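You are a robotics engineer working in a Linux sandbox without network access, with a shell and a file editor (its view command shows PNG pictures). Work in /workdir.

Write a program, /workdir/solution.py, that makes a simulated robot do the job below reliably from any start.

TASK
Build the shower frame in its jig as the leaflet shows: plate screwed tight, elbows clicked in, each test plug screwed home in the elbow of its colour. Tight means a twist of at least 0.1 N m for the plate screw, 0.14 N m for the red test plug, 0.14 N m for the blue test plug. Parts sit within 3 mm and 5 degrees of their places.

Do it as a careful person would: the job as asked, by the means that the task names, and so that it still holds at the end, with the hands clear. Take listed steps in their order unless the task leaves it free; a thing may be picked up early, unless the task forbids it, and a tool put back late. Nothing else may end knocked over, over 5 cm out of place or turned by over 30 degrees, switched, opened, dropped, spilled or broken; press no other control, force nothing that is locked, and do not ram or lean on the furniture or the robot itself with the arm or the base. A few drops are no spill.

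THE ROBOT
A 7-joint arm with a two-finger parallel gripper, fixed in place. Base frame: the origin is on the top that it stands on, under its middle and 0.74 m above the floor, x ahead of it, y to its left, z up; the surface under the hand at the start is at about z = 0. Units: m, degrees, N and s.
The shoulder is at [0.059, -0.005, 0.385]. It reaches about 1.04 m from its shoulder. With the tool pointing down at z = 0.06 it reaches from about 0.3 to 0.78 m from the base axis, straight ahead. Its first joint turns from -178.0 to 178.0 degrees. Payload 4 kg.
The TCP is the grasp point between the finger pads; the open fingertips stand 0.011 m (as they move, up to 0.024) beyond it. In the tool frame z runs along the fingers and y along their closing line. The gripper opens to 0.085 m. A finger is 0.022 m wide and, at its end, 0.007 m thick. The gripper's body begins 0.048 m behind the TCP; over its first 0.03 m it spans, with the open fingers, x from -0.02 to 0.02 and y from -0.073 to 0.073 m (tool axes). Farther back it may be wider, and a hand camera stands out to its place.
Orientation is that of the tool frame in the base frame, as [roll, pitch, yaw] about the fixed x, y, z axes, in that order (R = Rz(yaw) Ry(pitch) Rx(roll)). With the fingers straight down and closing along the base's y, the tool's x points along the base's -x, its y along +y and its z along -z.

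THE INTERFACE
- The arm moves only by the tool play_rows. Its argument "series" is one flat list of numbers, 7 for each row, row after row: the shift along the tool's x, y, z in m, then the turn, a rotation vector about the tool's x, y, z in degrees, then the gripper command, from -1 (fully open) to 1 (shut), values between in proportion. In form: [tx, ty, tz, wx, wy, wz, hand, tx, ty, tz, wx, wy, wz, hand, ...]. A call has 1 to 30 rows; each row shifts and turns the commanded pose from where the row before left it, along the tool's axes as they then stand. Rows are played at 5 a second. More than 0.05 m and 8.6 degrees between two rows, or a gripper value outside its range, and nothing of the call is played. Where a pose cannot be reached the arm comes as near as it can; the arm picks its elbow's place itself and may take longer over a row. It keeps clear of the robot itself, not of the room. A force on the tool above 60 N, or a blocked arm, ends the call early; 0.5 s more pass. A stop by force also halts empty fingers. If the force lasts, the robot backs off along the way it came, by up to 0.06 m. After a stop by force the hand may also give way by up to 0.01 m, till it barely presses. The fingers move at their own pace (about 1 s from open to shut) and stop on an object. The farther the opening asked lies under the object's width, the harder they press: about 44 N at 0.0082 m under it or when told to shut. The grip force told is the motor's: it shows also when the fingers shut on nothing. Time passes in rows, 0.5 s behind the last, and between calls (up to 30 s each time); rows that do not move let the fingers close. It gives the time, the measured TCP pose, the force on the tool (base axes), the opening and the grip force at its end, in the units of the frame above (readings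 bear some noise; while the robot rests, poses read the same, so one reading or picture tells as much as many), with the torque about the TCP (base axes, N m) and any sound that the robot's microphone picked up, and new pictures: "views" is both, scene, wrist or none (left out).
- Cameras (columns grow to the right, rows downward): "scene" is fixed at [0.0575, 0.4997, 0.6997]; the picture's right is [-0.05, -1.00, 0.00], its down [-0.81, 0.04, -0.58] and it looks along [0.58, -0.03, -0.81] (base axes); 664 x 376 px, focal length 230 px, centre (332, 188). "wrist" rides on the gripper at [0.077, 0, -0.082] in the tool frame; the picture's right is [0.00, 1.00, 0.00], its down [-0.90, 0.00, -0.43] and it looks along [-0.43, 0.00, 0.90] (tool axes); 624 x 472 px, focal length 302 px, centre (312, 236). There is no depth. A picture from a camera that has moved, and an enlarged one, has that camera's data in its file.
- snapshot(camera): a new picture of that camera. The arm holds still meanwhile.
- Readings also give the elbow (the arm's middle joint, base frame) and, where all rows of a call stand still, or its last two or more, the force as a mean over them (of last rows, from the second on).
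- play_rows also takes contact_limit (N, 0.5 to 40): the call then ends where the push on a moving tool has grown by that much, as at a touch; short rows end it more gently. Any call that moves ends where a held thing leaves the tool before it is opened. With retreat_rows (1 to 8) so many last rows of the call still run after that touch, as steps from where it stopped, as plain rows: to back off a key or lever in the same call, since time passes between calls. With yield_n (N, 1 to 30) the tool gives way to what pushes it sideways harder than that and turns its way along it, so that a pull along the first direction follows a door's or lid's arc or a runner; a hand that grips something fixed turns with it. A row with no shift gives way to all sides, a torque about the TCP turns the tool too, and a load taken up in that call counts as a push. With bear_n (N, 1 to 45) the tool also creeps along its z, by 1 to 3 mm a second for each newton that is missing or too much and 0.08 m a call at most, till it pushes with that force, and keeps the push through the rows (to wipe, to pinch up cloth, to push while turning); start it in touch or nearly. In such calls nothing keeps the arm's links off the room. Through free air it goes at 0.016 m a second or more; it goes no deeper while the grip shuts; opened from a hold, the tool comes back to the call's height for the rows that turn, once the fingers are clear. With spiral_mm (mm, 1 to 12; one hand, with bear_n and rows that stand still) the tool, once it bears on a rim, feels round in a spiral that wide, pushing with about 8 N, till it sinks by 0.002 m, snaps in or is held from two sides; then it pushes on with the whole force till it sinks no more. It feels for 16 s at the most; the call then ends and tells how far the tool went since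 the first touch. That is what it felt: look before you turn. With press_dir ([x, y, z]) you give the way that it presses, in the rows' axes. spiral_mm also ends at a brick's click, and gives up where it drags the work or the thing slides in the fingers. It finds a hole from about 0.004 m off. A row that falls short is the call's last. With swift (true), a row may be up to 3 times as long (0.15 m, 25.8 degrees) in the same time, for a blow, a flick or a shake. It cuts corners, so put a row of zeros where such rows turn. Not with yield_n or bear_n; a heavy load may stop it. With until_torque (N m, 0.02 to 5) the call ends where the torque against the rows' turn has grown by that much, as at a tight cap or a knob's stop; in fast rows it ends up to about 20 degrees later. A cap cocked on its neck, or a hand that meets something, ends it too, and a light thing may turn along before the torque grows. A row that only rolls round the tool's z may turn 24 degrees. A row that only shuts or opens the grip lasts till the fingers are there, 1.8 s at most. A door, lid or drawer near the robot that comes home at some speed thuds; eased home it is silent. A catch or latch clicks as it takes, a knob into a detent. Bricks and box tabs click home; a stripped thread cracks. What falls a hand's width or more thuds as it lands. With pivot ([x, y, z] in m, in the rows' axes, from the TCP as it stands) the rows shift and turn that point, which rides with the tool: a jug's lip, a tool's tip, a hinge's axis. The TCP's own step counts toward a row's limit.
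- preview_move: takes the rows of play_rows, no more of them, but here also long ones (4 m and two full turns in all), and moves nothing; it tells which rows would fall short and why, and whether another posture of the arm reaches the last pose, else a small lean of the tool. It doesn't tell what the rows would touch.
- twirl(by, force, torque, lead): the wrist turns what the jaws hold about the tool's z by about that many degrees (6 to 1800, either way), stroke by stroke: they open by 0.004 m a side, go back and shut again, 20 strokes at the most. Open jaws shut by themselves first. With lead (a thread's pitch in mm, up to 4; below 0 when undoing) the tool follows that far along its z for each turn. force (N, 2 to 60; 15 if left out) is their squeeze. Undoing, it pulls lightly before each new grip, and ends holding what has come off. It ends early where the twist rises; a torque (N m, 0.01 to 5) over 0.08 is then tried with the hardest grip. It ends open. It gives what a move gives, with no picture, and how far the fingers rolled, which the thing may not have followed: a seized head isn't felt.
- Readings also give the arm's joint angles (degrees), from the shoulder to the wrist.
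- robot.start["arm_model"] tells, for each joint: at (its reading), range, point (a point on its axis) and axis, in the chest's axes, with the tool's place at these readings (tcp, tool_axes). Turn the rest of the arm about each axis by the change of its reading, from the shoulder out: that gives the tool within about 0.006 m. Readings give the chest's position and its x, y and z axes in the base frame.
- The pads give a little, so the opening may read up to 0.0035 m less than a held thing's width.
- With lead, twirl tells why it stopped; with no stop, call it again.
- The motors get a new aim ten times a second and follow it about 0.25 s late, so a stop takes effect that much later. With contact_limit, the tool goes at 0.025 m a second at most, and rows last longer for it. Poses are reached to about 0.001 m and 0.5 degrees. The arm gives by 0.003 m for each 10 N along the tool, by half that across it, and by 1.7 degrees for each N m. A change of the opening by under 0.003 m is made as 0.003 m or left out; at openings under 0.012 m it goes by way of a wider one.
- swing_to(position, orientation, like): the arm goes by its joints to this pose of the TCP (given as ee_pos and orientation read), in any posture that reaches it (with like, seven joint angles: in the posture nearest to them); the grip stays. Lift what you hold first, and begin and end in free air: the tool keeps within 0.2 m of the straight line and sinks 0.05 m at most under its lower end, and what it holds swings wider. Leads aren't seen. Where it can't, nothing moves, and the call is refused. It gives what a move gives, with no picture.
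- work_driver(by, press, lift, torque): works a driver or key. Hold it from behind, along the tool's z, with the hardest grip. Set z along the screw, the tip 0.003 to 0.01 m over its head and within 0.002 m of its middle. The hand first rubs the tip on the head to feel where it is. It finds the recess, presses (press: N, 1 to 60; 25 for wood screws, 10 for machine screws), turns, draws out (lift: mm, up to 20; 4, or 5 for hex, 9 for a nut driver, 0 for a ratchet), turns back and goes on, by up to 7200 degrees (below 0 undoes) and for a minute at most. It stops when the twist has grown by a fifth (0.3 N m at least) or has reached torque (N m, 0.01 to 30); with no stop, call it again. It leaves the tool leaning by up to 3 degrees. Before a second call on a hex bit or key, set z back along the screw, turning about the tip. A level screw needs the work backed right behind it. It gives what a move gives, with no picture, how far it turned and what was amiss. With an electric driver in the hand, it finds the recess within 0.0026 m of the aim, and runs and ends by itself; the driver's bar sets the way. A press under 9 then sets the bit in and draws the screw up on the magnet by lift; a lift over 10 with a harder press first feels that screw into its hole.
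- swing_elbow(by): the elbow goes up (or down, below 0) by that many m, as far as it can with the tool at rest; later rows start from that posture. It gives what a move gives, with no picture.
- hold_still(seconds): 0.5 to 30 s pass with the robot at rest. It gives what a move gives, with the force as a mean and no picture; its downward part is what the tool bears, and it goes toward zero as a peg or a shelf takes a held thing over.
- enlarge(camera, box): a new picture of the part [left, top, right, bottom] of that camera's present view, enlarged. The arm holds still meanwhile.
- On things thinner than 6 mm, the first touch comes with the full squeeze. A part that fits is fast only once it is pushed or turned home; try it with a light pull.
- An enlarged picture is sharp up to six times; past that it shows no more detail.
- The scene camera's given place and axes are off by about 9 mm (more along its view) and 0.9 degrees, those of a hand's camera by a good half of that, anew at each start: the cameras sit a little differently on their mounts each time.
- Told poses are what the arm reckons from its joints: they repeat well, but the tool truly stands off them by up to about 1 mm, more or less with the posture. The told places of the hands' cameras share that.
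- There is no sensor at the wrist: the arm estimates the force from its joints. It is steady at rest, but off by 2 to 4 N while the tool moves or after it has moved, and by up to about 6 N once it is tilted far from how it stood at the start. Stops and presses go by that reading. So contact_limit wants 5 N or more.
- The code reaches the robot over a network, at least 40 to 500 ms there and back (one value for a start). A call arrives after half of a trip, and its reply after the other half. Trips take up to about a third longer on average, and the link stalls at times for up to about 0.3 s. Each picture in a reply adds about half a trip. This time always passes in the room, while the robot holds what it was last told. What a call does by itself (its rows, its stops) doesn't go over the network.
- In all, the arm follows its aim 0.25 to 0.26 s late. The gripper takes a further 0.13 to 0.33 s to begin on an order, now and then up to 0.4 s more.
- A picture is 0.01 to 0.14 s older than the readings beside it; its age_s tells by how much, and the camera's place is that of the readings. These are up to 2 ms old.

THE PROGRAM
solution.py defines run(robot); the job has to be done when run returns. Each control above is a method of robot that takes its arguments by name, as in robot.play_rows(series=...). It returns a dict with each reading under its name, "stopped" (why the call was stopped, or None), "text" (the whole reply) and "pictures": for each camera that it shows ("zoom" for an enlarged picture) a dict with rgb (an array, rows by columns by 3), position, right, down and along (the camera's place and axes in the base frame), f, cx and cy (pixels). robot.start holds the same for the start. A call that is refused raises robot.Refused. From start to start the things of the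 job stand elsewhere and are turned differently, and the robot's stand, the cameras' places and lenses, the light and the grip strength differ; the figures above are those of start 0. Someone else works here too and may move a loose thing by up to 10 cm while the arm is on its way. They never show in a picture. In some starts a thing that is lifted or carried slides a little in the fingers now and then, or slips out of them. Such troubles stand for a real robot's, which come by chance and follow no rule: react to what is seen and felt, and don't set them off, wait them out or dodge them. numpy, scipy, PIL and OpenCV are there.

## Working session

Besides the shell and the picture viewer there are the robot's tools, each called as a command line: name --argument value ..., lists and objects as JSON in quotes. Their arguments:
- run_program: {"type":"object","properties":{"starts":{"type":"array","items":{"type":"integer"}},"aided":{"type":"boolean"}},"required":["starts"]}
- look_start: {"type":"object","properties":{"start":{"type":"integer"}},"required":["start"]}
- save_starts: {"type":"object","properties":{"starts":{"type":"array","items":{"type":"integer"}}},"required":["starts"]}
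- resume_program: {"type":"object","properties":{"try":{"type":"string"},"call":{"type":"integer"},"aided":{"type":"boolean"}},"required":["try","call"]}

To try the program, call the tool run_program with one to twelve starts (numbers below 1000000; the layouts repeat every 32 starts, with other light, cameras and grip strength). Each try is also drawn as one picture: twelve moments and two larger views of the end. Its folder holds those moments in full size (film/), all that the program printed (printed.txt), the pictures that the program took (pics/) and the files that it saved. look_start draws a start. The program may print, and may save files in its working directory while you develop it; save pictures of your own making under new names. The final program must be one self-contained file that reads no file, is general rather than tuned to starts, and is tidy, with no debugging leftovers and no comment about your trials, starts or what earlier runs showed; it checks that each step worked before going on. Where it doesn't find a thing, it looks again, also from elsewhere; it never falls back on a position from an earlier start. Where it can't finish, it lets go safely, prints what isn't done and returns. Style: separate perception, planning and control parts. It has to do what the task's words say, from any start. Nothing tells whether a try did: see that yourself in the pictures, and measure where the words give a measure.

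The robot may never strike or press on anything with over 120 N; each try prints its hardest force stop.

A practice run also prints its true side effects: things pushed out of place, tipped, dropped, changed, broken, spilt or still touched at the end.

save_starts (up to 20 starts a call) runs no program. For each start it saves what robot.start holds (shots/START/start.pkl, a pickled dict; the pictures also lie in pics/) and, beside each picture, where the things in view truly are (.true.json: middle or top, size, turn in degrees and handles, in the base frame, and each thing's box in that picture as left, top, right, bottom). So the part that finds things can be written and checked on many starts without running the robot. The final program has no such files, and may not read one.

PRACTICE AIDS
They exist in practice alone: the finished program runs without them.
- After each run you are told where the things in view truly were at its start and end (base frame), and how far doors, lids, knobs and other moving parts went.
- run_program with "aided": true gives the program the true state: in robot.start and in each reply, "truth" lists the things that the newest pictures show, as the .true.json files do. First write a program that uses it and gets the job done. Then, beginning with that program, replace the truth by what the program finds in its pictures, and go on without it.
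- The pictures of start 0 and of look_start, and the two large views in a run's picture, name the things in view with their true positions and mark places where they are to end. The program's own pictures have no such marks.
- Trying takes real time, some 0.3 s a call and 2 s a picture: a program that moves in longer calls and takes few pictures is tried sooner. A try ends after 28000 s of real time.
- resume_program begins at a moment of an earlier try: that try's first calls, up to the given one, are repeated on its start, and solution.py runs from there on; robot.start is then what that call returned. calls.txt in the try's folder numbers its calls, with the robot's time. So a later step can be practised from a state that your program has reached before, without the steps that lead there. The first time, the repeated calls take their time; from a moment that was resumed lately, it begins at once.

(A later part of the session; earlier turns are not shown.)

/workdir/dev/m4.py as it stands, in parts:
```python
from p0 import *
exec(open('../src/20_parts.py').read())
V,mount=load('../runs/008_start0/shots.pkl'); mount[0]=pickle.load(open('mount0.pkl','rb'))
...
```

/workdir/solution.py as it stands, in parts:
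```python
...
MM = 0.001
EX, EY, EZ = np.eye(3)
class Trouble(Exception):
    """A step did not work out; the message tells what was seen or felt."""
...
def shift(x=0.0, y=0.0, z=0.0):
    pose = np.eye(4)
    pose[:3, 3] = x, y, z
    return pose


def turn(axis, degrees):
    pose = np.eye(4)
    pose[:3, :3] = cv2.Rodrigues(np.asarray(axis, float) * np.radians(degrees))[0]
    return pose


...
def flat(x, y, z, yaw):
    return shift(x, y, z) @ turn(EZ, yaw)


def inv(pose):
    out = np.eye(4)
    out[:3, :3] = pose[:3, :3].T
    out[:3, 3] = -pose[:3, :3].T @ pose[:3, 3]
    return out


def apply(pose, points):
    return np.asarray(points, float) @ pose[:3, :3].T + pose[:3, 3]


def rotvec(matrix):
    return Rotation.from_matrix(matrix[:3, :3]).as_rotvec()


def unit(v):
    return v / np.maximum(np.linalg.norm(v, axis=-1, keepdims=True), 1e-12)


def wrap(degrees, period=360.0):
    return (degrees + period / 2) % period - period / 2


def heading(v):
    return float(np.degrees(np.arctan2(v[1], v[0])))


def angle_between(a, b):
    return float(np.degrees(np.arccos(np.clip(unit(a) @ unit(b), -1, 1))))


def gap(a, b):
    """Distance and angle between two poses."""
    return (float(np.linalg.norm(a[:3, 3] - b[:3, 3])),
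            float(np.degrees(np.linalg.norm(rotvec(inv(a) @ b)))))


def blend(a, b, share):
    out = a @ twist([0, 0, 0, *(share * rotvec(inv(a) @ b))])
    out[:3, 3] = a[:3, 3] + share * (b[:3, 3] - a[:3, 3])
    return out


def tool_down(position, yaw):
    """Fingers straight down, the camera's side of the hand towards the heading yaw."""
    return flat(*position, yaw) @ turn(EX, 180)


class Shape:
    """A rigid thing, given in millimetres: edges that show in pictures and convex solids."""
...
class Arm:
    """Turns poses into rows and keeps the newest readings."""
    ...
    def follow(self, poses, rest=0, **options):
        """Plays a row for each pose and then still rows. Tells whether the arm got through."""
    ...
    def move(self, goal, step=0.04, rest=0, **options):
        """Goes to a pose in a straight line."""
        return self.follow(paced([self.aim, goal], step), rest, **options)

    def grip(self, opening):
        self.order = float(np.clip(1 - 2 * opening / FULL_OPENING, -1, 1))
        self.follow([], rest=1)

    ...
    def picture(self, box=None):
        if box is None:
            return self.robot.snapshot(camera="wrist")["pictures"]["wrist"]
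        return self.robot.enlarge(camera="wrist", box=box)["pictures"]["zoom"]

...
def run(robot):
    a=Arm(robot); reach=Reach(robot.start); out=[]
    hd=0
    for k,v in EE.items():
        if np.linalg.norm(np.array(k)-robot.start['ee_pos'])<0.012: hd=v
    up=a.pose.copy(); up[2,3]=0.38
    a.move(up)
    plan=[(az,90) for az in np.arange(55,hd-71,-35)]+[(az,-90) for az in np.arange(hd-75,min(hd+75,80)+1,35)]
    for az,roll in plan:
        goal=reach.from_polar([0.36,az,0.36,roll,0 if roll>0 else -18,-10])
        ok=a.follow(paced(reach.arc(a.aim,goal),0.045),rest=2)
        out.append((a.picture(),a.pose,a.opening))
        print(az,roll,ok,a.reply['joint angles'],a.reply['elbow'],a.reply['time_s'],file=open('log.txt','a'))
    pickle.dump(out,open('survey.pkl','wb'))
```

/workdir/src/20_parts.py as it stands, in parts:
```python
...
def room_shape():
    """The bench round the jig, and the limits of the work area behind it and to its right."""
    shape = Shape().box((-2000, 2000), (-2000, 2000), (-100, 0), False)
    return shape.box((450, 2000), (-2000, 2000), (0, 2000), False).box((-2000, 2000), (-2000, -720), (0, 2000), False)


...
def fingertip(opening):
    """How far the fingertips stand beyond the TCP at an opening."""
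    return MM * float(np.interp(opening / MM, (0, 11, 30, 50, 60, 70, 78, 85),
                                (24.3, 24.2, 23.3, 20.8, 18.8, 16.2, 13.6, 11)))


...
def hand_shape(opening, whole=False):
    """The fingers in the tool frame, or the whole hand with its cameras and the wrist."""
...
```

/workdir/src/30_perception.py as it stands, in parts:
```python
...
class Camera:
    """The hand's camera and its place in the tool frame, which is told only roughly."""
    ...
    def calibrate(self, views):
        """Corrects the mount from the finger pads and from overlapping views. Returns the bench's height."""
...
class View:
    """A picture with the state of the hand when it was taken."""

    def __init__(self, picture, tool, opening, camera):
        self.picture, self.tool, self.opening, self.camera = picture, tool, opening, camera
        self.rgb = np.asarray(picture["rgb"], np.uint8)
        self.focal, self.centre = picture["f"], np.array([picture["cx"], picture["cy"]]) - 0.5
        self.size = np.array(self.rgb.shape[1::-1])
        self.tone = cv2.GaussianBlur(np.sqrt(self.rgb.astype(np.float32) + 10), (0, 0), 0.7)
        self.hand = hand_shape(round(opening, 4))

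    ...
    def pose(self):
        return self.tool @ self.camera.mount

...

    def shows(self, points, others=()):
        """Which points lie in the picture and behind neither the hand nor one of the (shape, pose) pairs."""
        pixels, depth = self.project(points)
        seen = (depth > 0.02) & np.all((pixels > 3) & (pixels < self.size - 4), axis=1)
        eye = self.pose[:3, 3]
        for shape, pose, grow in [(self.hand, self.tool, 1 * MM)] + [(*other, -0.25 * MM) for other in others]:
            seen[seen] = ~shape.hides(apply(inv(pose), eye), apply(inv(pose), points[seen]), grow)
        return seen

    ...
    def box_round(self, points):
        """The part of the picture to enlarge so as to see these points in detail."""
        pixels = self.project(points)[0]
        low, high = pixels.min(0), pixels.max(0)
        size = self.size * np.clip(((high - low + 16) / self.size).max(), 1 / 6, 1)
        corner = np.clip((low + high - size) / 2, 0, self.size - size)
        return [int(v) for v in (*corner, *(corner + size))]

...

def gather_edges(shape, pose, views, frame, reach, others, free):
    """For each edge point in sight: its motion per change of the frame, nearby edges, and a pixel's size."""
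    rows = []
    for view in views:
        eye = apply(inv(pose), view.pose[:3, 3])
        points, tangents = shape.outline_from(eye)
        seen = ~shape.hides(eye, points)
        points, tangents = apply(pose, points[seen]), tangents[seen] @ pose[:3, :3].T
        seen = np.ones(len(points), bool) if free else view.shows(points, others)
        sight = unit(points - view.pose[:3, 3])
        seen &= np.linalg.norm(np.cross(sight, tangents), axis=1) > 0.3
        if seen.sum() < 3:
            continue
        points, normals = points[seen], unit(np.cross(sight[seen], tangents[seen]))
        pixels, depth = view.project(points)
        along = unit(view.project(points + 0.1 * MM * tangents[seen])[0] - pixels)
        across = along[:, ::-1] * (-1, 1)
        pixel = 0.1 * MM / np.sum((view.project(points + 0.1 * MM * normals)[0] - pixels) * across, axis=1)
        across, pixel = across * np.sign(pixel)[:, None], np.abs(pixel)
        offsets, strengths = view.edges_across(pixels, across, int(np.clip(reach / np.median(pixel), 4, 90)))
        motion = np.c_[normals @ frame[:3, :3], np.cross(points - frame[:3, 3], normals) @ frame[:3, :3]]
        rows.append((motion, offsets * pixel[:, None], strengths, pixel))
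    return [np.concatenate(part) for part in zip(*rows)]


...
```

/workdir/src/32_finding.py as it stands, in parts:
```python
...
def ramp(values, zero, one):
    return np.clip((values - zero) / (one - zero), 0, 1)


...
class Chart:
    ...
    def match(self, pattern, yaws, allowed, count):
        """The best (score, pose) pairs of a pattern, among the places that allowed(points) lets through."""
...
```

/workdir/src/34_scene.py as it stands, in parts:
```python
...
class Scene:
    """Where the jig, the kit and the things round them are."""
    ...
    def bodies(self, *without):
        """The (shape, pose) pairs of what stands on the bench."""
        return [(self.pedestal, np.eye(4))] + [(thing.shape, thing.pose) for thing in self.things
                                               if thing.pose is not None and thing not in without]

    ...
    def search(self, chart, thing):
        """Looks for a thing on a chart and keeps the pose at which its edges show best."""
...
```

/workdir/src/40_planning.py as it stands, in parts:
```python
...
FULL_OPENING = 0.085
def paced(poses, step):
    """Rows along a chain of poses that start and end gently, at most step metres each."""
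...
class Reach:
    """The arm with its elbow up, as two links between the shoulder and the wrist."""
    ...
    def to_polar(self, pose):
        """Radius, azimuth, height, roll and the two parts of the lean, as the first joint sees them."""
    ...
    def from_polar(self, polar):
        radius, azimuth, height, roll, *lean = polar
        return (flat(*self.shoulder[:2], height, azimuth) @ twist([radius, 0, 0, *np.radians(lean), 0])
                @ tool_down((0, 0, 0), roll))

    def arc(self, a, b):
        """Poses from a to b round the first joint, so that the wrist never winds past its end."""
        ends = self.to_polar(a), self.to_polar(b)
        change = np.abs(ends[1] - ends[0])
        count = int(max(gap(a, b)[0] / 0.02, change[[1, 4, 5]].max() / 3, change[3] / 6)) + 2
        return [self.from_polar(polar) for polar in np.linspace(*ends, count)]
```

```bash
cd /workdir && python - <<'E'
s=open('src/40_planning.py').read()
a=s.index('    def arc(self')
s=s[:a]+'''    def arc(self, a, b, wound=0.0):
        """Poses from a to b round the first joint, so that the wrist never winds past its end."""
        ends = self.to_polar(a), self.to_polar(b)
        if abs(wound) > 90:
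            ends[0][3] = wound + wrap(ends[0][3] - wound)
        change = np.abs(ends[1] - ends[0])
        count = int(max(gap(a, b)[0] / 0.02, change[[1, 4, 5]].max() / 3, change[3] / 8)) + 2
        return [self.from_polar(polar) for polar in np.linspace(*ends, count)]

    def posture(self, pose):
        """About the joint angles for a pose, with the places of the elbow and the wrist; None out of reach."""
        wrist = pose[:3, 3] - self.hand * pose[:3, 2]
        offset = wrist - self.shoulder
        span = np.linalg.norm(offset)
        cosine = (span ** 2 - self.upper ** 2 - self.fore ** 2) / (2 * self.upper * self.fore)
        if not np.cos(np.radians(142)) < cosine < np.cos(np.radians(16)):
            return None
        fold = np.arccos(cosine)
        lean = np.arccos(offset[2] / span) - np.arctan2(self.fore * np.sin(fold), self.upper + self.fore * cosine)
        upper = turn(EZ, heading(offset)) @ turn(EY, np.degrees(lean))
        hand = inv(upper @ turn(EY, np.degrees(fold))) @ pose @ turn(EZ, 180)
        side = wrap(heading(hand[:3, 2]), 180)
        bend = np.degrees(np.arctan2((turn(EZ, -side) @ hand)[0, 2], hand[2, 2]))
        roll = heading((turn(EY, -bend) @ turn(EZ, -side) @ hand)[:3, 0])
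        joints = np.array([heading(offset), np.degrees(lean), 0, np.degrees(fold), -side, bend, -roll])
        return joints, self.shoulder + self.upper * upper[:3, 2], wrist

    def strain(self, pose):
        """How awkward a pose is: about 0 if easy, 1 if near a limit, infinite if out of reach."""
        posture = self.posture(pose)
        if posture is None:
            return np.inf
        azimuth, _, _, fold, side, bend, roll = posture[0]
        winding = max(abs(wrap(side + roll)), abs(self.to_polar(pose)[3]))
        if winding > 160 or abs(bend) > 108 or abs(azimuth) > 125:
            return np.inf
        return float(ramp(winding, 90, 160) ** 2 * 3 + ramp(fold, 135, 142) + ramp(fold, 40, 16)
                     + ramp(abs(bend), 85, 108) + ramp(abs(side) * abs(np.sin(np.radians(bend))), 20, 70))


def distance_between(shape, pose, other, other_pose, horizon):
    """About the gap between two shapes, or the horizon if it is wider than that."""
    nearest = horizon
    for a, b, relative in ((shape, other, inv(other_pose) @ pose), (other, shape, inv(pose) @ other_pose)):
        points = apply(relative, a.probes)
        low, high = b.bounds
        if np.any(points.min(0) > high + horizon) or np.any(points.max(0) < low - horizon):
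            return horizon
        points = points[np.all((points > low - horizon) & (points < high + horizon), axis=1)]
        if len(points):
            nearest = min(nearest, b.distance(points).min())
    return nearest


class Planner:
    """Chooses grasps, places to look from and ways, among the things of the scene."""

    HORIZON = 0.02

    def __init__(self, reach, scene):
        self.reach, self.scene = reach, scene

    def clearance(self, tool, opening, load=None, ignore=(), bench=True):
        """The least gap from the hand, its load and the forearm to all that isn't ignored."""
        scene, posture = self.scene, self.reach.posture(tool)
        if posture is None:
            return -np.inf
        moving = [(hand_shape(round(opening, 3), True), tool)]
        if load:
            moving.append((load.thing.shape, tool @ load.hold))
        standing = scene.bodies(*ignore, load and load.thing)
        if scene.jig.pose is not None:
            standing.append((scene.room, scene.jig.pose))
        gaps = [distance_between(*a, *b, self.HORIZON) for a in moving for b in standing]
        forearm = np.linspace(posture[1], posture[2], 6)
        gaps += [shape.distance(apply(inv(pose), forearm)).min() - 0.06 for shape, pose in standing
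                 if shape in (scene.room, scene.leaflet.shape)]
        if bench:
            gaps += [apply(pose, shape.probes)[:, 2].min() - scene.level for shape, pose in moving]
        return min(gaps)

    def is_free(self, poses, margin, *state, **options):
        return (all(np.isfinite(self.reach.strain(pose)) for pose in poses[1:])
                and all(self.clearance(pose, *state, **options) >= margin for pose in poses))

    def cruising_height(self, tool, opening, load):
        """The height of the TCP at which the hand and its load pass over anything loose on the bench."""
        lowest = apply(tool, hand_shape(round(opening, 3), True).probes)[:, 2].min()
        if load:
            lowest = min(lowest, apply(tool @ load.hold, load.thing.shape.probes)[:, 2].min())
        return self.scene.level + 0.085 + tool[2, 3] - lowest

    def climb(self, pose, height, *state):
        """A chain of poses from a pose up to a height, if need be out from under something."""
        top = shift(z=max(0, height - pose[2, 3])) @ pose
        margin = min(self.clearance(pose, *state) - 1 * MM, 3 * MM)
        outward = unit(pose[:3, 3] * (1, 1, 0))
        for aside in (0, 0.02, 0.04, 0.07, -0.03, -0.06):
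            for first in ((0.005, 0.025) if aside else (0,)):
                low = shift(z=min(first, top[2, 3] - pose[2, 3])) @ pose
                chain = [pose, low, shift(*(aside * outward)) @ low, shift(*(aside * outward)) @ top]
                if self.is_free(sampled(chain), margin, *state):
                    return chain
        return None

    def route(self, start, goal, opening, load=None, wound=0.0):
        """Legs, each a chain of poses, that lead from start to goal without touching anything."""
        state = opening, load
        floor = max(self.cruising_height(pose, *state) for pose in (start, goal))
        margin = min(0.015, *(self.clearance(pose, *state) - 1 * MM for pose in (start, goal)))
        near = gap(start, goal)[0] < 0.06 and gap(start, goal)[1] < 20
        if near and self.is_free(sampled([start, goal]), margin, *state):
            return [[start, goal]]
        for height in floor + np.array([0, 0.03, 0.06, 0.1, 0.15, 0.22]):
            up, down = self.climb(start, height, *state), self.climb(goal, height, *state)
            if up is None or down is None:
                continue
            ends = [self.reach.to_polar(pose) for pose in (up[-1], down[-1])]
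            for radius in (None, 0.42, 0.34, 0.5):
                stops = [] if radius is None else [self.reach.from_polar([radius, *end[1:]]) for end in ends]
                stops = [up[-1], *stops, down[-1]]
                arc = [pose for a, b in zip(stops, stops[1:]) for pose in self.reach.arc(a, b, wound * (a is up[-1]))]
                reachable = [pose for pose in arc if self.reach.posture(pose)]
                if len(reachable) == len(arc) and all(self.clearance(pose, *state) > 0.012 for pose in arc):
                    return [leg for leg in (up, arc, down[::-1]) if gap(leg[0], leg[-1]) > (0.1 * MM, 0) or leg is arc]
        raise Trouble("found no free way for the hand")

    def viewpoints(self, point, distance, near, mount):
        """Poses from which the camera sees a point from above, those nearest to a given pose first."""
        options = []
        azimuth = heading(point - self.reach.shoulder)
        for roll, lean in itertools.product(range(-120, 121, 30), (0, -20, 20, -40)):
            tool = self.reach.from_polar([0.4, azimuth, 0, roll, 0, lean])
            tool[:3, 3] = point - tool[:3, :3] @ (mount[:3, 3] + distance * turn(EY, -17)[:3, 2])
            cost = self.reach.strain(tool) + abs(lean) / 25 + gap(near, tool)[1] / 120
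            options.append((cost, len(options), tool))
        return (tool for cost, _, tool in sorted(options)
                if np.isfinite(cost) and self.clearance(tool, FULL_OPENING) > 0.015)

    def choose(self, thing, grasps, seats):
        """The easiest grasp with which a thing can be taken and put on one of its seats."""
        options = []
        for grasp, seat in itertools.product(grasps, seats):
            strain = sum(self.reach.strain(pose @ grasp.tool) for pose in (thing.pose, seat))
            options.append((grasp.cost + strain, len(options), grasp, seat))
        best = None
        for cost, _, grasp, seat in sorted(options):
            if not np.isfinite(cost) or best and best[0] <= cost:
                break
            for spare in grasp.spares:
                opening = grasp.width + 2 * spare
                room = self.room_for(thing, thing.pose @ grasp.tool, grasp.width, opening)
                if room > 0.7 * MM:
                    room = min(room, self.room_for(thing, seat @ grasp.tool, grasp.width, grasp.width + 8 * MM))
                total = cost + 3 * ramp(min(room, spare), 5 * MM, 0) ** 2
                if room > 0.7 * MM and (not best or total < best[0]):
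                    best = total, grasp, seat, opening
        return best and best[1:]

    def room_for(self, thing, tool, width, opening):
        """The least gap round the fingers as they come down to a pose and close."""
        gaps = [self.clearance(shift(z=rise) @ tool, wide, ignore=[thing], bench=False)
                for rise, wide in ((0, opening), (0, width), (0.015, opening), (0.04, opening), (0.08, opening))]
        return min(gaps)


def sampled(chain):
    """Poses close enough together along a chain to check it for collisions."""
    poses = chain[:1]
    for a, b in zip(chain, chain[1:]):
        count = int(np.ceil(max(gap(a, b)[0] / 0.015, gap(a, b)[1] / 5) - 1e-6))
        poses += [blend(a, b, (i + 1) / count) for i in range(count)]
    return poses
'''
open('src/40_planning.py','w').write(s)
s=open('src/20_parts.py').read()
s=s.replace('''    """The bench round the jig, and the limits of the work area behind it and to its right."""
    shape = Shape().box((-2000, 2000), (-2000, 2000), (-100, 0), False)
    return shape.box((450, 2000), (-2000, 2000), (0, 2000), False).box((-2000, 2000), (-2000, -720), (0, 2000), False)
''','''    """The limits of the work area, behind the jig and to its right."""
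    shape = Shape().box((450, 2000), (-2000, 2000), (-1000, 2000), False)
    return shape.box((-2000, 2000), (-2000, -720), (-1000, 2000), False)
''')
open('src/20_parts.py','w').write(s)
E
cat > src/42_grasps.py <<'E'


Grasp = collections.namedtuple("Grasp", "tool width spares cost")
Load = collections.namedtuple("Load", "thing hold")


def pinches(spots, width, leans=(0,), spares=(10, 6, 3.5)):
    """Grasps in a thing's axes that close across it. A spot is (x, y, z of the fingertips, yaw, cost)."""
    grasps = []
    for (x, y, z, yaw, cost), flip, lean in itertools.product(spots, (0, 180), leans):
        tips = flat(x * MM, y * MM, z * MM, yaw + flip) @ shift(z=8 * MM * abs(np.sin(np.radians(lean))))
        tool = tips @ turn(EY, lean) @ tool_down((0, 0, fingertip(width * MM)), 0)
        grasps.append(Grasp(tool, width * MM, [spare * MM for spare in spares], cost + abs(lean) / 25))
    return grasps


LEANS = (0, 12, -12, 24, -24, 36, -36)


def stud_grasps():
    return pinches([(0, 0, 38, 0, 0), (0, 0, 46, 0, 0.7)], 38, LEANS)


def noggin_grasps():
    return pinches([(0, 0, 7, 0, 0), (0, 0, 17, 0, 0.7), (20, 0, 7, 0, 1), (-20, 0, 7, 0, 1)], 45, LEANS)


def plate_grasps():
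    across = pinches([(0, 0, 4, 0, 0), (15, 0, 4, 0, 0.5), (-15, 0, 4, 0, 0.5)], 52, LEANS, (8, 4, 2.5))
    flanges = pinches([(0, 24.9, 5, 0, 1), (0, -24.9, 5, 0, 1.3)], 2.2, LEANS, (8, 6))
    return across + flanges


def elbow_grasps():
    return pinches([(67, 0, 4, 0, 0), (50, 0, 4, 0, 0.5), (90, 0, 4, 0, 0.5)], 15, LEANS)


def plug_grasps():
    return pinches([(0, 0, 19, 0, 0)], 9.6, LEANS)
E
cat > src/60_skills.py <<'E'


# =============================================================================
# Skills: looking, finding, picking up and putting down
# =============================================================================

class Worker:
    """Ties the camera, the planner and the arm together."""

    def __init__(self, robot):
        self.arm, self.camera, self.scene = Arm(robot), Camera(), Scene()
        self.reach = Reach(robot.start)
        self.planner = Planner(self.reach, self.scene)
        self.load = None
        self.overview = []

    def travel(self, goal, rest=2):
        """Takes the hand to a pose by a free way."""
        arm = self.arm
        for _ in range(3):
            joints = arm.reply["joint angles"]
            legs = self.planner.route(arm.aim, goal, arm.opening, self.load, joints[4] + joints[6])
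            if arm.follow([pose for leg in legs for pose in paced(leg, 0.03 if self.load else 0.042)], rest):
                return
            self.check_load()
        raise Trouble(f"the arm didn't get through: {arm.stopped or 'it fell short'}")

    def look(self, *bodies):
        """A view from where the hand is, enlarged round the given (shape, pose) pairs, if any."""
        box = None
        if bodies:
            blank = dict(self.lens, rgb=self.lens["rgb"])
            view = View(blank, self.arm.pose, self.arm.opening, self.camera)
            box = view.box_round(np.vstack([apply(pose, shape.probes) for shape, pose in bodies]))
        return View(self.arm.picture(box), self.arm.pose, self.arm.opening, self.camera)

    def survey(self):
        """Sweeps the camera over the bench, calibrates it and finds the jig and the kit."""
        arm, scene = self.arm, self.scene

        def sweep(azimuths, roll, leans):
            for azimuth, lean in zip(azimuths, itertools.cycle(leans)):
                self.travel(self.reach.from_polar([0.36, azimuth, 0.36, roll, lean, -10]))
                self.overview.append(self.look())

        arm.move(shift(z=max(0, 0.36 - arm.pose[2, 3])) @ arm.pose)
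        sweep((80, 50, 20, -10), 90, (18, 0))
        self.lens = self.overview[0].picture
        matches = scene.chart(self.overview).match(scene.jig.pattern, scene.jig.yaws, scene.vacant, 1)
        ahead = heading(matches[0][1][:3, 0]) if matches else 0
        sweep(np.arange(-40, ahead - 71, -30), 90, (0,))
        sweep(np.linspace(ahead - 75, min(ahead + 78, 85), 6), -90, (-18, -18, 0, -18, -8, -8))
        scene.level = self.camera.calibrate(self.overview)
        chart = scene.chart(self.overview)
        if not scene.search(chart, scene.jig):
            raise Trouble("can't find the jig")
        for thing in scene.things:
            if thing.pattern and thing.pose is None:
                scene.search(chart, thing)

    def refit(self, thing, views, slack):
        """Corrects a thing's pose from the views. Tells whether it showed there."""
        others = self.scene.bodies(thing, self.load and self.load.thing)
        found = fit(thing.shape, thing.pose, views, np.multiply(slack, (MM, MM, MM, 1, 1, 1)), others,
                    carried=self.load and (self.load.thing.shape, self.load.hold))
        if found.support > Scene.SURE and found.count > 30:
            thing.pose = found.pose
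            return True
        return False

    def check_load(self):
        if self.load and self.arm.opening < self.load_width - 4 * MM:
            raise Trouble(f"the {self.load.thing.name} has left the fingers")

    def sight(self, thing, tool):
        """Looks at a thing with the hand turned as for a grasp, and corrects its pose."""
        low, high = thing.shape.bounds
        middle = apply(thing.pose, (low + high) / 2)
        for distance in np.array([1, 1.15, 0.9, 1.4]) * (0.15 + 0.5 * (high - low).max()):
            spot = tool.copy()
            spot[:3, 3] = middle - tool[:3, :3] @ (self.camera.mount[:3, 3] + distance * turn(EY, -22)[:3, 2])
            if np.isfinite(self.reach.strain(spot)) and self.planner.clearance(spot, FULL_OPENING) > 0.015:
                break
        else:
            spot = next(self.planner.viewpoints(middle, 0.15 + 0.5 * (high - low).max(), tool, self.camera.mount))
        self.travel(spot)
        return self.refit(thing, [self.look()], (8, 8, 1.5, 0, 0, min(3 / (high - low).max() / 3.5, 15)))

    def pick(self, thing, grasps, seats):
        """Takes a thing up so that it can go on one of the seats. Returns that seat's number."""
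        arm = self.arm
        arm.grip(FULL_OPENING)
        plan = self.planner.choose(thing, grasps, seats)
        if not plan:
            raise Trouble(f"found no way to take the {thing.name}")
        if not self.sight(thing, thing.pose @ plan[0].tool):
            raise Trouble(f"the {thing.name} isn't where it was")
        grasp, seat, opening = self.planner.choose(thing, grasps, seats)
        tool = thing.pose @ grasp.tool
        top = apply(thing.pose, thing.shape.probes)[:, 2].max()
        rise = top + 0.012 - apply(tool, hand_shape(round(opening, 3)).probes)[:, 2].min()
        arm.grip(opening)
        self.travel(shift(z=rise) @ tool)
        if not self.refit(thing, [self.look()], (3, 3, 1, 0, 0, 2)):
            raise Trouble(f"the {thing.name} isn't where it was")
        tool = thing.pose @ grasp.tool
        arm.move(shift(z=rise) @ tool)
        if not arm.move(tool, 0.005, contact_limit=9):
            raise Trouble(f"the fingers met something on their way down to the {thing.name}")
        arm.grip(0)
        if abs(arm.opening + 1.5 * MM - grasp.width) > 3.5 * MM:
            raise Trouble(f"the fingers closed to {arm.opening / MM:.0f} mm on the {thing.name}")
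        self.load, self.load_width = Load(thing, inv(grasp.tool)), arm.opening
        arm.move(shift(z=0.012) @ tool, 0.008, rest=1)
        self.weigh_up(self.look())
        return [other is seat for other in seats].index(True)

    def weigh_up(self, view):
        """Sees how the load sits in the fingers."""
        self.check_load()
        thing, hold = self.load
        frame = view.tool @ shift(z=fingertip(view.opening) - 0.01)
        found = fit(thing.shape, view.tool @ hold, [view], (5 * MM, 1 * MM, 4 * MM, 1.5, 5, 1.5), frame=frame)
        if found.support < Scene.SURE:
            raise Trouble(f"can't make out the {thing.name} in the fingers")
        self.load = Load(thing, inv(view.tool) @ found.pose)

    def line_up(self, seat, height, guides, peeks=()):
        """Brings the load to a height over seat(), which follows the guides as they are seen again."""
        views = []
        for peek in (*peeks, (0, 0, 0)):
            self.travel(shift(z=height) @ seat() @ shift(*peek) @ inv(self.load.hold))
            views.append(self.look())
        self.weigh_up(views[-1])
        for guide in guides:
            self.refit(guide, views, (2, 2, 1, 0, 0, 0.7))

    def lower(self, seat, height, entry, force=12):
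        """Sets the load down from a height, slowly from the entry on. Returns how high it stays over the seat."""
        arm, tool = self.arm, seat @ inv(self.load.hold)
        arm.move(shift(z=height) @ tool, 0.004)
        arm.move(shift(z=entry) @ tool, 0.004, contact_limit=force)
        arm.move(shift(z=-2.5 * MM) @ tool, 0.002, contact_limit=force)
        return arm.pose[2, 3] - tool[2, 3]

    def let_go(self, spare=4 * MM):
        """Opens the fingers and rises clear of the load."""
        arm, (thing, hold) = self.arm, self.load
        thing.pose, self.load = arm.pose @ hold, None
        arm.grip(min(FULL_OPENING, max(arm.opening + 2 * spare + 2 * MM, 13 * MM)))
        arm.move(shift(z=0.05) @ arm.aim, 0.02)
E
cat > src/70_job.py <<'E'


# =============================================================================
# The job, in the leaflet's order
# =============================================================================

def either_way(pose):
    return [pose, pose @ turn(EZ, 180)]


class Builder(Worker):
    def install(self, thing, grasps, seats, guides, height, entry, peeks=()):
        number = self.pick(thing, grasps, seats())
        self.line_up(lambda: seats()[number], height, guides, peeks)
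        self.lower(seats()[number], height, entry)
        self.let_go()
        self.arm.grip(FULL_OPENING)
        self.sight(thing, self.arm.aim)
        thing.in_place = True

    def fit_stud(self, stud, side):
        jig = self.scene.jig
        self.install(stud, stud_grasps(), lambda: either_way(jig.pose @ shift(0, side * 135 * MM, 15 * MM)),
                     [jig], 0.04, 0.022)

    def fit_noggin(self, noggin, side):
        scene = self.scene

        def seats():
            ends = []
            for stud in scene.studs:
                far = np.sign(stud.pose[:3, 0] @ scene.jig.pose[:3, 0])
                ends.append(apply(stud.pose, (far * side * 60 * MM, 0, 31 * MM)))
            return either_way(flat(*np.mean(ends, axis=0), heading(ends[1] - ends[0])))

        self.install(noggin, noggin_grasps(), seats, scene.studs, 0.045, 0.02, [(0.09, 0, 0.03), (-0.09, 0, 0.03)])

    def fit_plate(self):
        scene = self.scene

        def seats():
            return [min(either_way(scene.drilled_noggin.pose @ shift(z=32 * MM)),
                        key=lambda pose: pose[:3, 0] @ scene.jig.pose[:3, 1])]

        self.install(scene.plate, plate_grasps(), seats, [scene.drilled_noggin], 0.02, 0.005, [(0, -0.06, 0.04)])

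    def steps(self):
        scene = self.scene

        def order_studs():
            scene.studs.sort(key=lambda stud: (inv(scene.jig.pose) @ stud.pose)[1, 3])

        return [("survey", self.survey), ("order", order_studs),
                ("right stud", lambda: self.fit_stud(scene.studs[0], -1)),
                ("left stud", lambda: self.fit_stud(scene.studs[1], 1)),
                ("drilled noggin", lambda: self.fit_noggin(scene.drilled_noggin, 1)),
                ("clip noggin", lambda: self.fit_noggin(scene.clip_noggin, -1)),
                ("plate", self.fit_plate)]
E
python - <<'E'
s=open('/workdir/src/30_perception.py').read()
s=s.replace("def gather_edges(shape, pose, views, frame, reach, others, free):","def gather_edges(shape, pose, views, frame, reach, others, free):")
s=s.replace("def __init__(self, picture, tool, opening, camera):\n        self.picture, self.tool, self.opening, self.camera = picture, tool, opening, camera","def __init__(self, picture, tool, opening, camera, load=None):\n        self.picture, self.tool, self.opening, self.camera = picture, tool, opening, camera\n        self.load = load")
s=s.replace("view.shows(points, others)\n","view.shows(points, [*others, *view.carried(shape)])\n")
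s=s.replace('''    def shows(self''','''    def carried(self, apart_from):
        """The thing in the fingers as a (shape, pose) pair in a list, unless it has the given shape."""
        if self.load is None or self.load.thing.shape is apart_from:
            return []
        return [(self.load.thing.shape, self.tool @ self.load.hold)]

    def shows(self''')
open('/workdir/src/30_perception.py','w').write(s)
s=open('/workdir/src/60_skills.py').read()
s=s.replace(""", others,
                    carried=self.load and (self.load.thing.shape, self.load.hold))""",", others)")
s=s.replace("""            blank = dict(self.lens, rgb=self.lens["rgb"])
            view = View(blank, self""","""            view = View(self.lens, self""")
s=s.replace("return View(self.arm.picture(box), self.arm.pose, self.arm.opening, self.camera)","return View(self.arm.picture(box), self.arm.pose, self.arm.opening, self.camera, self.load)")
s=s.replace("        self.overview = []\n","        self.overview = []\n        self.lens = robot.start['pictures']['wrist']\n").replace("        self.lens = self.overview[0].picture\n","")
open('/workdir/src/60_skills.py','w').write(s)
E
cat > dev/hook.py <<'E'
# ---- development harness (never part of the final program)
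import pickle, sys, traceback, os, time, base64, zlib
np.set_printoptions(suppress=True, linewidth=200, precision=2)
RESUME = None
STOP = None
def log(*a):
    with open('log.txt', 'a') as f: print(*a, file=f)
def show(p):
    return f"({p[0,3]*1e3:.1f} {p[1,3]*1e3:.1f} {p[2,3]*1e3:.1f} y{heading(p[:3,0]):.2f} t{angle_between(p[:3,2],EZ):.1f})"
class Spy:
    def __init__(s, robot): s._r = robot; s.start = robot.start; s.Refused = robot.Refused; s.n = 0
    def __getattr__(s, name):
        def f(**k):
            s.n += 1
            r = getattr(s._r, name)(**k)
            if 'ee_pos' in r:
                o = {a: b for a, b in k.items() if a != 'series'}
                extra = [l for l in r['text'].splitlines() if l.split(':')[0] not in KNOWN]
                log(f"  #{s.n} {name} {len(k.get('series', []))//7} {o or ''} t{r['time_s']} {np.round(np.array(r['ee_pos'])*1e3,1).tolist()} {r['orientation']} F{r['force']} T{r['torque']} w{r['gripper_width']*1e3:.1f} q{np.round(r['joint angles']).astype(int).tolist()} ez{r['elbow'][2]:.2f}", *extra)
            return r
        return f
KNOWN = {'time_s','ee_pos','orientation','force','mean force','torque','gripper_width','gripper_force','joint angles','elbow','chest position','chest axes',"joints allow a turn about the tool's z of"}
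_fit = fit; FITS = [0]; B = [None]
def fit(shape, pose, views, slack, others=(), frame=None, free=False):
    r = _fit(shape, pose, views, slack, others, frame, free)
    who = sys._getframe(1).f_code.co_name
    if not free and (len(views) < 5 or r.support > 0.4):
        name = ([t.name for t in B[0].scene.things if t.shape is shape] + ['?'])[0]
        d = inv(pose) @ r.pose; FITS[0] += 1
        if len(views) < 5 and r.support > 0.15 or who in ('refit', 'weigh_up'):
            log(f" fit{FITS[0]} {who} {name} s{r.support:.2f} n{r.count} {show(r.pose)} d{d[:3,3]*1e3}{np.degrees(rotvec(d))}")
            pickle.dump((name, pose, r.pose, [(v.picture, v.tool, v.opening, v.load and (v.load.thing.name, v.load.hold)) for v in views], B[0].camera.mount, slack, frame,
                         {t.name: t.pose for t in B[0].scene.things}), open(f'fit{FITS[0]:03d}.pkl', 'wb'))
    return r
def save_state(b, spy, i):
    st = dict(n=spy.n, i=i, mount=b.camera.mount, aim=b.arm.aim, order=b.arm.order, reach=b.reach.__dict__,
              things=[(t.name, t.pose, t.in_place) for t in b.scene.things], studs=[t.name for t in b.scene.studs],
              scene={k: getattr(b.scene, k) for k in ('level', 'bench_colour')}, lens=b.lens,
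              load=b.load and (b.load.thing.name, b.load.hold, b.load_width),
              overview=[(v.picture, v.tool, v.opening) for v in b.overview])
    pickle.dump(st, open(f'state{i:02d}.pkl', 'wb'))
def run(robot):
    spy = Spy(robot); first = 0
    if RESUME:
        st = pickle.load(open(RESUME, 'rb'))
        Reach.__init__ = lambda s, start: s.__dict__.update(st['reach'])
        spy.start = dict(robot.start, pictures={'wrist': st['lens']})
    b = B[0] = Builder(spy)
    if RESUME:
        spy.n, first = st['n'], st['i']; b.camera.mount, b.arm.aim, b.arm.order = st['mount'], st['aim'], st['order']
        by = {t.name: t for t in b.scene.things}
        for n, p, ip in st['things']: by[n].pose, by[n].in_place = p, ip
        b.scene.studs = [by[n] for n in st['studs']]; b.scene.__dict__.update(st['scene'])
        b.overview = [View(p, T, w, b.camera) for p, T, w in st['overview']]
        if st['load']: b.load, b.load_width = Load(by[st['load'][0]], st['load'][1]), st['load'][2]
    try:
        for i, (name, step) in enumerate(b.steps()):
            if i < first: continue
            if i: save_state(b, spy, i)
            if i == STOP: break
            log(f'=== {i} {name} (call {spy.n}, cpu {time.process_time():.0f})'); step()
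            if i == 0:
                pickle.dump([(v.picture, v.tool, v.opening) for v in b.overview], open('survey.pkl', 'wb'))
                log('level', b.scene.level, *[f'\n   {t.name} {show(t.pose) if t.pose is not None else None}' for t in b.scene.things])
        else: save_state(b, spy, i + 1)
    except Exception:
        log(traceback.format_exc()); print(traceback.format_exc()[-400:])
E
cat > dev/build.py <<'E'
"""python dev/build.py [extra.py ...] [NAME=value ...]: src/*.py (+ extras) -> solution.py"""
import glob,sys,pickle
text=''.join(open(f).read() for f in sorted(glob.glob('/workdir/src/*.py')))
for f in sys.argv[1:]:
    if f.startswith('@'):
        run,i=f[1:].split(':'); d=glob.glob(f'/workdir/runs/{run}*')[0]; p=f'{d}/state{int(i):02d}.pkl'
        text+=f'\nRESUME={p!r}\n'; print('try',d.split('/')[-1],'call',pickle.load(open(p,'rb'))['n'])
    elif '=' in f: text+='\n'+f+'\n'
    else: text+='\n\n'+open(f).read()
open('/workdir/solution.py','w').write(text)
compile(text,'solution.py','exec')
E
python dev/build.py dev/hook.py && python -c "import solution"
```

```text
(no output)
```

run_program --starts '[0]'

```text
start 0: the program ran to its end; ended at 119 s after 68 calls; force stops 0; side effects: none; picture: runs/011_start0/film.png
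truly, at the start (base frame, m): housed stud middle [0.274, 0.603, 0.032], turned -19.0 degrees; housed stud middle [0.362, -0.053, 0.032], turned -180.0 degrees; drilled noggin middle [0.423, 0.498, 0.016], turned 1.0 degrees; clip noggin middle [0.234, 0.396, 0.029], turned 174.0 degrees; mixer plate middle [0.467, 0.235, 0.01], turned -97.0 degrees; plate screw middle [0.569, -0.085, 0.004], turned -20.0 degrees; red elbow tail middle [0.206, -0.218, 0.02], turned -88.0 degrees; red test plug middle [0.39, -0.211, 0.019], turned -92.0 degrees; plate screw middle [0.429, -0.133, 0.004], turned -22.0 degrees; blue elbow tail middle [0.214, -0.143, 0.02], turned -99.0 degrees; blue test plug middle [0.475, -0.167, 0.019], turned -16.0 degrees; leaflet middle [0.623, 0.16, 0.133], turned -90.0 degrees
truly, at the end (base frame, m): housed stud middle [0.295, 0.301, 0.047], turned 0.0 degrees; housed stud middle [0.296, 0.03, 0.047], turned 180.0 degrees; drilled noggin middle [0.423, 0.498, 0.016], turned 1.0 degrees; clip noggin middle [0.234, 0.396, 0.029], turned 174.0 degrees; mixer plate middle [0.467, 0.235, 0.01], turned -97.0 degrees; red elbow tail middle [0.206, -0.218, 0.02], turned -88.0 degrees; red test plug middle [0.39, -0.211, 0.019], turned -92.0 degrees; blue elbow tail middle [0.214, -0.143, 0.02], turned -99.0 degrees; blue test plug middle [0.475, -0.167, 0.019], turned -16.0 degrees; leaflet middle [0.623, 0.16, 0.133], turned -90.0 degrees
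in = sum(self.reach.strain(pose @ grasp.tool) for pose in (thing.pose, seat))
  File "solution.py", line 999, in <genexpr>
    strain = sum(self.reach.strain(pose @ grasp.tool) for pose in (thing.pose, seat))
                                   ~~~~~^~~~~~~~~~~~
ValueError: matmul: Input operand 0 does not have enough dimensions (has 0, gufunc core with signature (n?,k),(k,m?)->(n?,m?) requires 1)
```

```bash
cd /workdir && grep -v '^  #' runs/011_start0/log.txt | cut -c1-170 | head -60; grep -n '^  #' runs/011_start0/log.txt | sed -n 11,30p | cut -c1-260
```

```text
=== 0 survey (call 0, cpu 0)
level -0.0009711468196660356 
   jig (295.6 165.0 -1.0 y-0.01 t0.0) 
   leaflet (528.4 162.4 -1.0 y-0.05 t0.0) 
   screw stand (480.9 39.8 -1.0 y-90.05 t0.0) 
   clip noggin (423.5 498.0 -1.0 y0.61 t0.0) 
   drilled noggin None 
   first stud (274.3 604.0 -1.0 y-18.58 t0.0) 
   second stud (362.1 -53.3 -1.0 y0.41 t0.0) 
   mixer plate (467.6 235.4 -1.0 y-96.88 t0.0) 
   red elbow (287.1 -216.2 -1.0 y-178.29 t0.0) 
   blue elbow (294.2 -155.3 -1.0 y171.11 t0.0) 
   red test plug (389.5 -211.1 -1.0 y87.62 t0.0) 
   blue test plug (475.6 -167.1 -1.0 y164.18 t0.0) 
   screwdriver (404.8 -315.4 -1.0 y4.00 t0.0) 
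   first plate screw None 
   second plate screw None
=== 1 order (call 25, cpu 16)
=== 2 right stud (call 25, cpu 16)
 fit27 refit second stud s0.81 n314 (362.0 -53.0 -0.1 y0.49 t0.0) d[-0.05  0.28  0.85][0.   0.   0.08]
 fit28 refit second stud s0.82 n277 (361.8 -53.2 0.1 y0.51 t0.0) d[-0.26 -0.18  0.19][0.   0.   0.02]
 fit29 weigh_up second stud s0.85 n251 (362.1 -52.7 12.2 y0.40 t0.0) d[-0.33 -0.01 -0.12][0.01 0.19 0.2 ]
 fit30 weigh_up second stud s0.84 n251 (296.0 30.2 54.5 y-0.17 t0.3) d[-0.19 -0.01 -0.08][-0.04  0.07 -0.01]
 fit31 refit jig s0.81 n114 (295.7 165.3 -0.1 y-0.08 t0.0) d[0.05 0.26 0.85][ 0.    0.   -0.07]
 fit32 refit second stud s0.79 n301 (296.3 30.5 15.3 y-0.06 t0.1) d[0.01 0.22 0.2 ][-0.    0.   -0.13]
=== 3 left stud (call 46, cpu 16)
 fit33 refit first stud s0.76 n322 (274.3 603.2 0.3 y-18.60 t0.0) d[ 0.3  -0.75  1.23][ 0.    0.   -0.02]
 fit34 refit first stud s0.82 n297 (274.2 603.5 -0.1 y-18.60 t0.0) d[-0.25  0.15 -0.36][ 0.  0. -0.]
 fit35 weigh_up first stud s0.80 n242 (273.6 604.4 11.0 y-18.61 t0.1) d[-2.04  0.07 -2.31][ 0.07 -0.23 -0.01]
 fit36 weigh_up first stud s0.76 n242 (297.1 300.6 56.1 y-0.21 t0.2) d[0.03 0.05 0.03][ 0.07 -0.02  0.  ]
 fit37 refit jig s0.68 n81 (295.8 165.0 -0.6 y0.02 t0.0) d[ 0.08 -0.29 -0.5 ][0.  0.  0.1]
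 fit38 refit first stud s0.70 n323 (296.5 301.0 17.3 y-0.09 t0.5) d[ 1.44  0.48 -5.01][-0.    0.    0.02]
=== 4 drilled noggin (call 67, cpu 17)
Traceback (most recent call last):
  File "solution.py", line 1394, in run
    log(f'=== {i} {name} (call {spy.n}, cpu {time.process_time():.0f})'); step()
                                                                          ~~~~^^
  File "solution.py", line 1329, in <lambda>
    ("drilled noggin", lambda: self.fit_noggin(scene.drilled_noggin, 1)),
                               ~~~~~~~~~~~~~~~^^^^^^^^^^^^^^^^^^^^^^^^^
  File "solution.py", line 1309, in fit_noggin
    self.install(noggin, noggin_grasps(), seats, scene.studs, 0.045, 0.02, [(0.09, 0, 0.03), (-0.09, 0, 0.03)])
    ~~~~~~~~~~~~^^^^^^^^^^^^^^^^^^^^^^^^^^^^^^^^^^^^^^^^^^^^^^^^^^^^^^^^^^^^^^^^^^^^^^^^^^^^^^^^^^^^^^^^^^^^^^^
  File "solution.py", line 1286, in install
    number = self.pick(thing, grasps, seats())
  File "solution.py", line 1215, in pick
    plan = self.planner.choose(thing, grasps, seats)
  File "solution.py", line 999, in choose
    strain = sum(self.reach.strain(pose @ grasp.tool) for pose in (thing.pose, seat))
  File "solution.py", line 999, in <genexpr>
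    strain = sum(self.reach.strain(pose @ grasp.tool) for pose in (thing.pose, seat))
                                   ~~~~~^~~~~~~~~~~~
ValueError: matmul: Input operand 0 does not have enough dimensions (has 0, gufunc core with signature (n?,k),(k,m?)->(n?,m?) requires 1)

12:  #20 play_rows 9  t32.0 [405.5, 103.8, 360.6] [-169.6, -18.1, -75.0] F[0.8, -1.0, -0.8] T[0.27, -0.03, 0.02] w85.1 q[12, 8, -24, 112, 28, 60, -123] ez0.80
13:  #22 play_rows 9  t34.5 [304.4, 264.8, 360.3] [-169.9, -8.3, -43.5] F[2.4, -1.1, 0.2] T[0.2, 0.32, -0.02] w85.1 q[22, 6, -36, 112, 16, 56, -109] ez0.80
14:  #24 play_rows 9  t36.9 [135.7, 351.8, 360.3] [-169.8, -8.3, -12.9] F[1.6, -0.6, -0.5] T[0.12, 0.3, -0.07] w85.1 q[38, 8, -53, 112, 20, 57, -113] ez0.80
33:  #26 play_rows 1  t50.9 [135.8, 351.8, 360.4] [-169.8, -8.2, -12.9] F[1.7, -0.5, -0.5] T[0.12, 0.29, -0.09] w85.1 q[38, 8, -53, 112, 20, 57, -113] ez0.80
34:  #27 play_rows 18  t55.2 [415.3, -55.1, 179.3] [179.9, 11.8, 0.2] F[0.9, -0.3, 0.1] T[0.17, 0.21, 0.18] w85.1 q[-34, 41, -40, 108, 31, 55, -23] ez0.70
36:  #29 play_rows 1  t56.8 [415.3, -55.1, 179.3] [179.9, 11.8, 0.2] F[0.9, -0.3, 0.2] T[0.17, 0.2, 0.17] w58.3 q[-34, 41, -40, 108, 31, 55, -23] ez0.70
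37:  #30 play_rows 10  t59.3 [367.0, -53.0, 95.5] [179.9, 11.8, 0.2] F[1.3, -1.1, -0.7] T[0.28, 0.16, 0.06] w58.3 q[-30, 47, -32, 120, 42, 38, -32] ez0.67
39:  #32 play_rows 3  t60.6 [367.1, -53.1, 95.6] [179.9, 11.8, 0.2] F[1.3, -1.1, -0.7] T[0.27, 0.16, 0.06] w58.3 q[-30, 47, -32, 120, 42, 38, -32] ez0.67
40:  #33 play_rows 9 {'contact_limit': 9} t63.0 [366.8, -53.2, 61.7] [179.9, 11.8, 0.2] F[2.2, -0.5, 0.1] T[0.07, 0.25, 0.09] w58.3 q[-28, 51, -27, 120, 45, 33, -35] ez0.65
41:  #34 play_rows 1  t64.9 [366.9, -53.1, 61.8] [180.0, 11.7, 0.2] F[2.2, -1.0, 1.8] T[0.04, 0.66, 0.06] w38.0 q[-28, 51, -27, 120, 45, 33, -35] ez0.65
42:  #35 play_rows 5  t66.4 [366.8, -52.7, 73.8] [180.0, 11.8, 0.2] F[1.5, 0.2, -2.9] T[0.07, 0.15, -0.12] w38.0 q[-28, 50, -29, 120, 44, 34, -34] ez0.66
44:  #37 play_rows 17  t70.6 [300.8, 29.9, 116.2] [-179.7, 11.7, -0.3] F[1.4, -0.1, -2.5] T[0.11, 0.14, 0.12] w38.0 q[-18, 41, -32, 132, 40, 30, -47] ez0.71
47:  #39 play_rows 3  t71.9 [300.9, 29.9, 116.2] [-179.7, 11.6, -0.2] F[1.3, -0.1, -2.5] T[0.11, 0.12, 0.12] w38.0 q[-18, 41, -32, 132, 40, 30, -47] ez0.71
48:  #40 play_rows 7 {'contact_limit': 12} t73.9 [301.1, 30.1, 98.9] [-179.7, 11.7, -0.2] F[0.7, -0.8, -3.2] T[0.2, 0.09, 0.15] w38.0 q[-16, 43, -29, 133, 42, 26, -49] ez0.69
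49:  #41 play_rows 15 {'contact_limit': 12} t77.4 [301.1, 30.2, 76.8] [-179.9, 11.7, -0.1] F[-2.8, 0.4, 1.5] T[0.07, -0.08, -0.01] w38.0 q[-12, 46, -24, 133, 46, 22, -52] ez0.68
50:  #42 play_rows 1  t78.6 [301.6, 30.4, 75.0] [-179.8, 11.7, -0.1] F[1.4, -1.2, -1.3] T[0.31, 0.16, 0.04] w48.5 q[-12, 46, -23, 133, 46, 21, -52] ez0.68
51:  #43 play_rows 5  t80.2 [301.8, 30.2, 125.1] [-179.8, 11.6, -0.2] F[1.4, -0.5, -1.7] T[0.18, 0.06, -0.26] w48.5 q[-20, 40, -34, 132, 38, 32, -46] ez0.71
52:  #44 play_rows 1  t81.7 [301.2, 30.3, 125.1] [-179.8, 11.7, -0.2] F[2.0, -1.0, -0.6] T[0.25, 0.14, -0.21] w85.1 q[-20, 40, -34, 132, 38, 31, -46] ez0.71
53:  #45 play_rows 7  t83.7 [348.8, 28.1, 196.2] [-179.8, 11.7, -0.2] F[0.5, -0.5, -0.9] T[0.15, 0.19, -0.13] w85.1 q[-28, 34, -45, 120, 27, 50, -35] ez0.74
56:  #47 play_rows 1  t84.6 [348.8, 28.1, 196.2] [-179.8, 11.7, -0.2] F[0.5, -0.4, -0.9] T[0.13, 0.2, -0.13] w85.1 q[-28, 34, -45, 120, 27, 50, -35] ez0.74
```

```bash
cd /workdir && wc -l solution.py src/* | tail -12; cat > dev/L <<'E'
#!/bin/bash
# L run from to : compact log
python3 - "$@" <<'P'
import sys,re,glob
t=open(glob.glob(f'/workdir/runs/{sys.argv[1]}*/log.txt')[0]).read().split('\n'); a,b=sys.argv[2],sys.argv[3] if len(sys.argv)>3 else 'zzz'
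on=False
for l in t:
    if l.startswith('=== '+a+' ') or l.startswith('  #'+a[1:]+' ') and a[0]=='c': on=True
    elif l.startswith('=== '+b+' ') or l.startswith('  #'+b[1:]+' ') and b[0]=='c': break
    if on:
        l=l.replace('play_rows','p').replace("'contact_limit': ",'cl').replace(', ',',')
        if len(sys.argv)<=4: l=re.sub(r' q\[.*?\] ez\S+','',l); l=re.sub(r' T\[.*?\]','',l)
        print(l[:420])
P
E
chmod +x dev/L; dev/L 011 3 4
```

```text
   204 src/10_geometry.py
   149 src/20_parts.py
    50 src/22_patterns.py
   216 src/30_perception.py
   112 src/32_finding.py
    73 src/34_scene.py
   224 src/40_planning.py
    39 src/42_grasps.py
    57 src/50_control.py
   149 src/60_skills.py
    58 src/70_job.py
  2731 total
=== 3 left stud (call 46,cpu 16)
  #47 p 1  t84.6 [348.8,28.1,196.2] [-179.8,11.7,-0.2] F[0.5,-0.4,-0.9] w85.1
  #48 p 19  t89.1 [295.8,595.8,188.6] [179.9,0.0,-18.6] F[1.9,-1.0,0.1] w85.1
 fit33 refit first stud s0.76 n322 (274.3 603.2 0.3 y-18.60 t0.0) d[ 0.3  -0.75  1.23][ 0.    0.   -0.02]
  #50 p 1  t90.7 [295.9,595.7,188.7] [179.9,0.0,-18.6] F[1.9,-0.9,0.1] w58.3
  #51 p 10  t93.3 [276.2,603.8,96.0] [179.9,0.0,-18.6] F[1.6,-0.8,-0.1] w58.3
 fit34 refit first stud s0.82 n297 (274.2 603.5 -0.1 y-18.60 t0.0) d[-0.25  0.15 -0.36][ 0.  0. -0.]
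  #53 p 3  t94.6 [276.2,603.7,95.9] [179.9,0.1,-18.6] F[1.6,-0.7,-0.1] w58.3
  #54 p 9 {cl9} t96.9 [275.4,603.4,62.1] [179.9,0.1,-18.6] F[1.1,-1.0,0.3] w58.3
  #55 p 1  t98.3 [276.2,603.4,62.4] [179.9,0.1,-18.6] F[0.7,-1.3,0.6] w38.0
  #56 p 5  t99.9 [275.7,603.7,73.6] [179.9,0.1,-18.6] F[0.6,-1.2,-3.4] w38.0
 fit35 weigh_up first stud s0.80 n242 (273.6 604.4 11.0 y-18.61 t0.1) d[-2.04  0.07 -2.31][ 0.07 -0.23 -0.01]
  #58 p 23  t105.2 [299.2,300.6,118.7] [179.9,0.1,-0.2] F[1.3,0.0,-2.0] w38.0
 fit36 weigh_up first stud s0.76 n242 (297.1 300.6 56.1 y-0.21 t0.2) d[0.03 0.05 0.03][ 0.07 -0.02  0.  ]
 fit37 refit jig s0.68 n81 (295.8 165.0 -0.6 y0.02 t0.0) d[ 0.08 -0.29 -0.5 ][0.  0.  0.1]
  #60 p 3  t106.6 [299.3,300.6,118.9] [179.9,0.1,-0.2] F[1.3,0.0,-2.1] w38.0
  #61 p 7 {cl12} t108.5 [299.4,299.7,100.4] [179.9,0.1,-0.2] F[0.2,-0.4,-2.7] w38.0
  #62 p 15 {cl12} t111.8 [296.7,300.5,84.9] [179.9,-0.3,-0.1] F[0.6,-1.0,-2.6] w38.0 stopped in row 13: the force on the tool changed by as much as was asked; the commanded pose now lies on the row's line,as far along as the tool got
  #63 p 1  t112.9 [296.7,300.5,85.0] [179.9,-0.3,-0.1] F[0.7,-1.0,-0.5] w48.5
  #64 p 5  t114.5 [296.3,301.0,134.8] [179.9,-0.3,-0.2] F[0.6,-0.7,-0.6] w48.5
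  #65 p 1  t115.8 [296.3,299.9,134.4] [179.9,-0.3,-0.2] F[1.0,-1.4,0.2] w85.1
  #66 p 6  t117.6 [314.6,299.3,210.3] [179.9,-0.3,-0.2] F[1.1,0.4,-0.9] w85.1
 fit38 refit first stud s0.70 n323 (296.5 301.0 17.3 y-0.09 t0.5) d[ 1.44  0.48 -5.01][-0.    0.    0.02]
```

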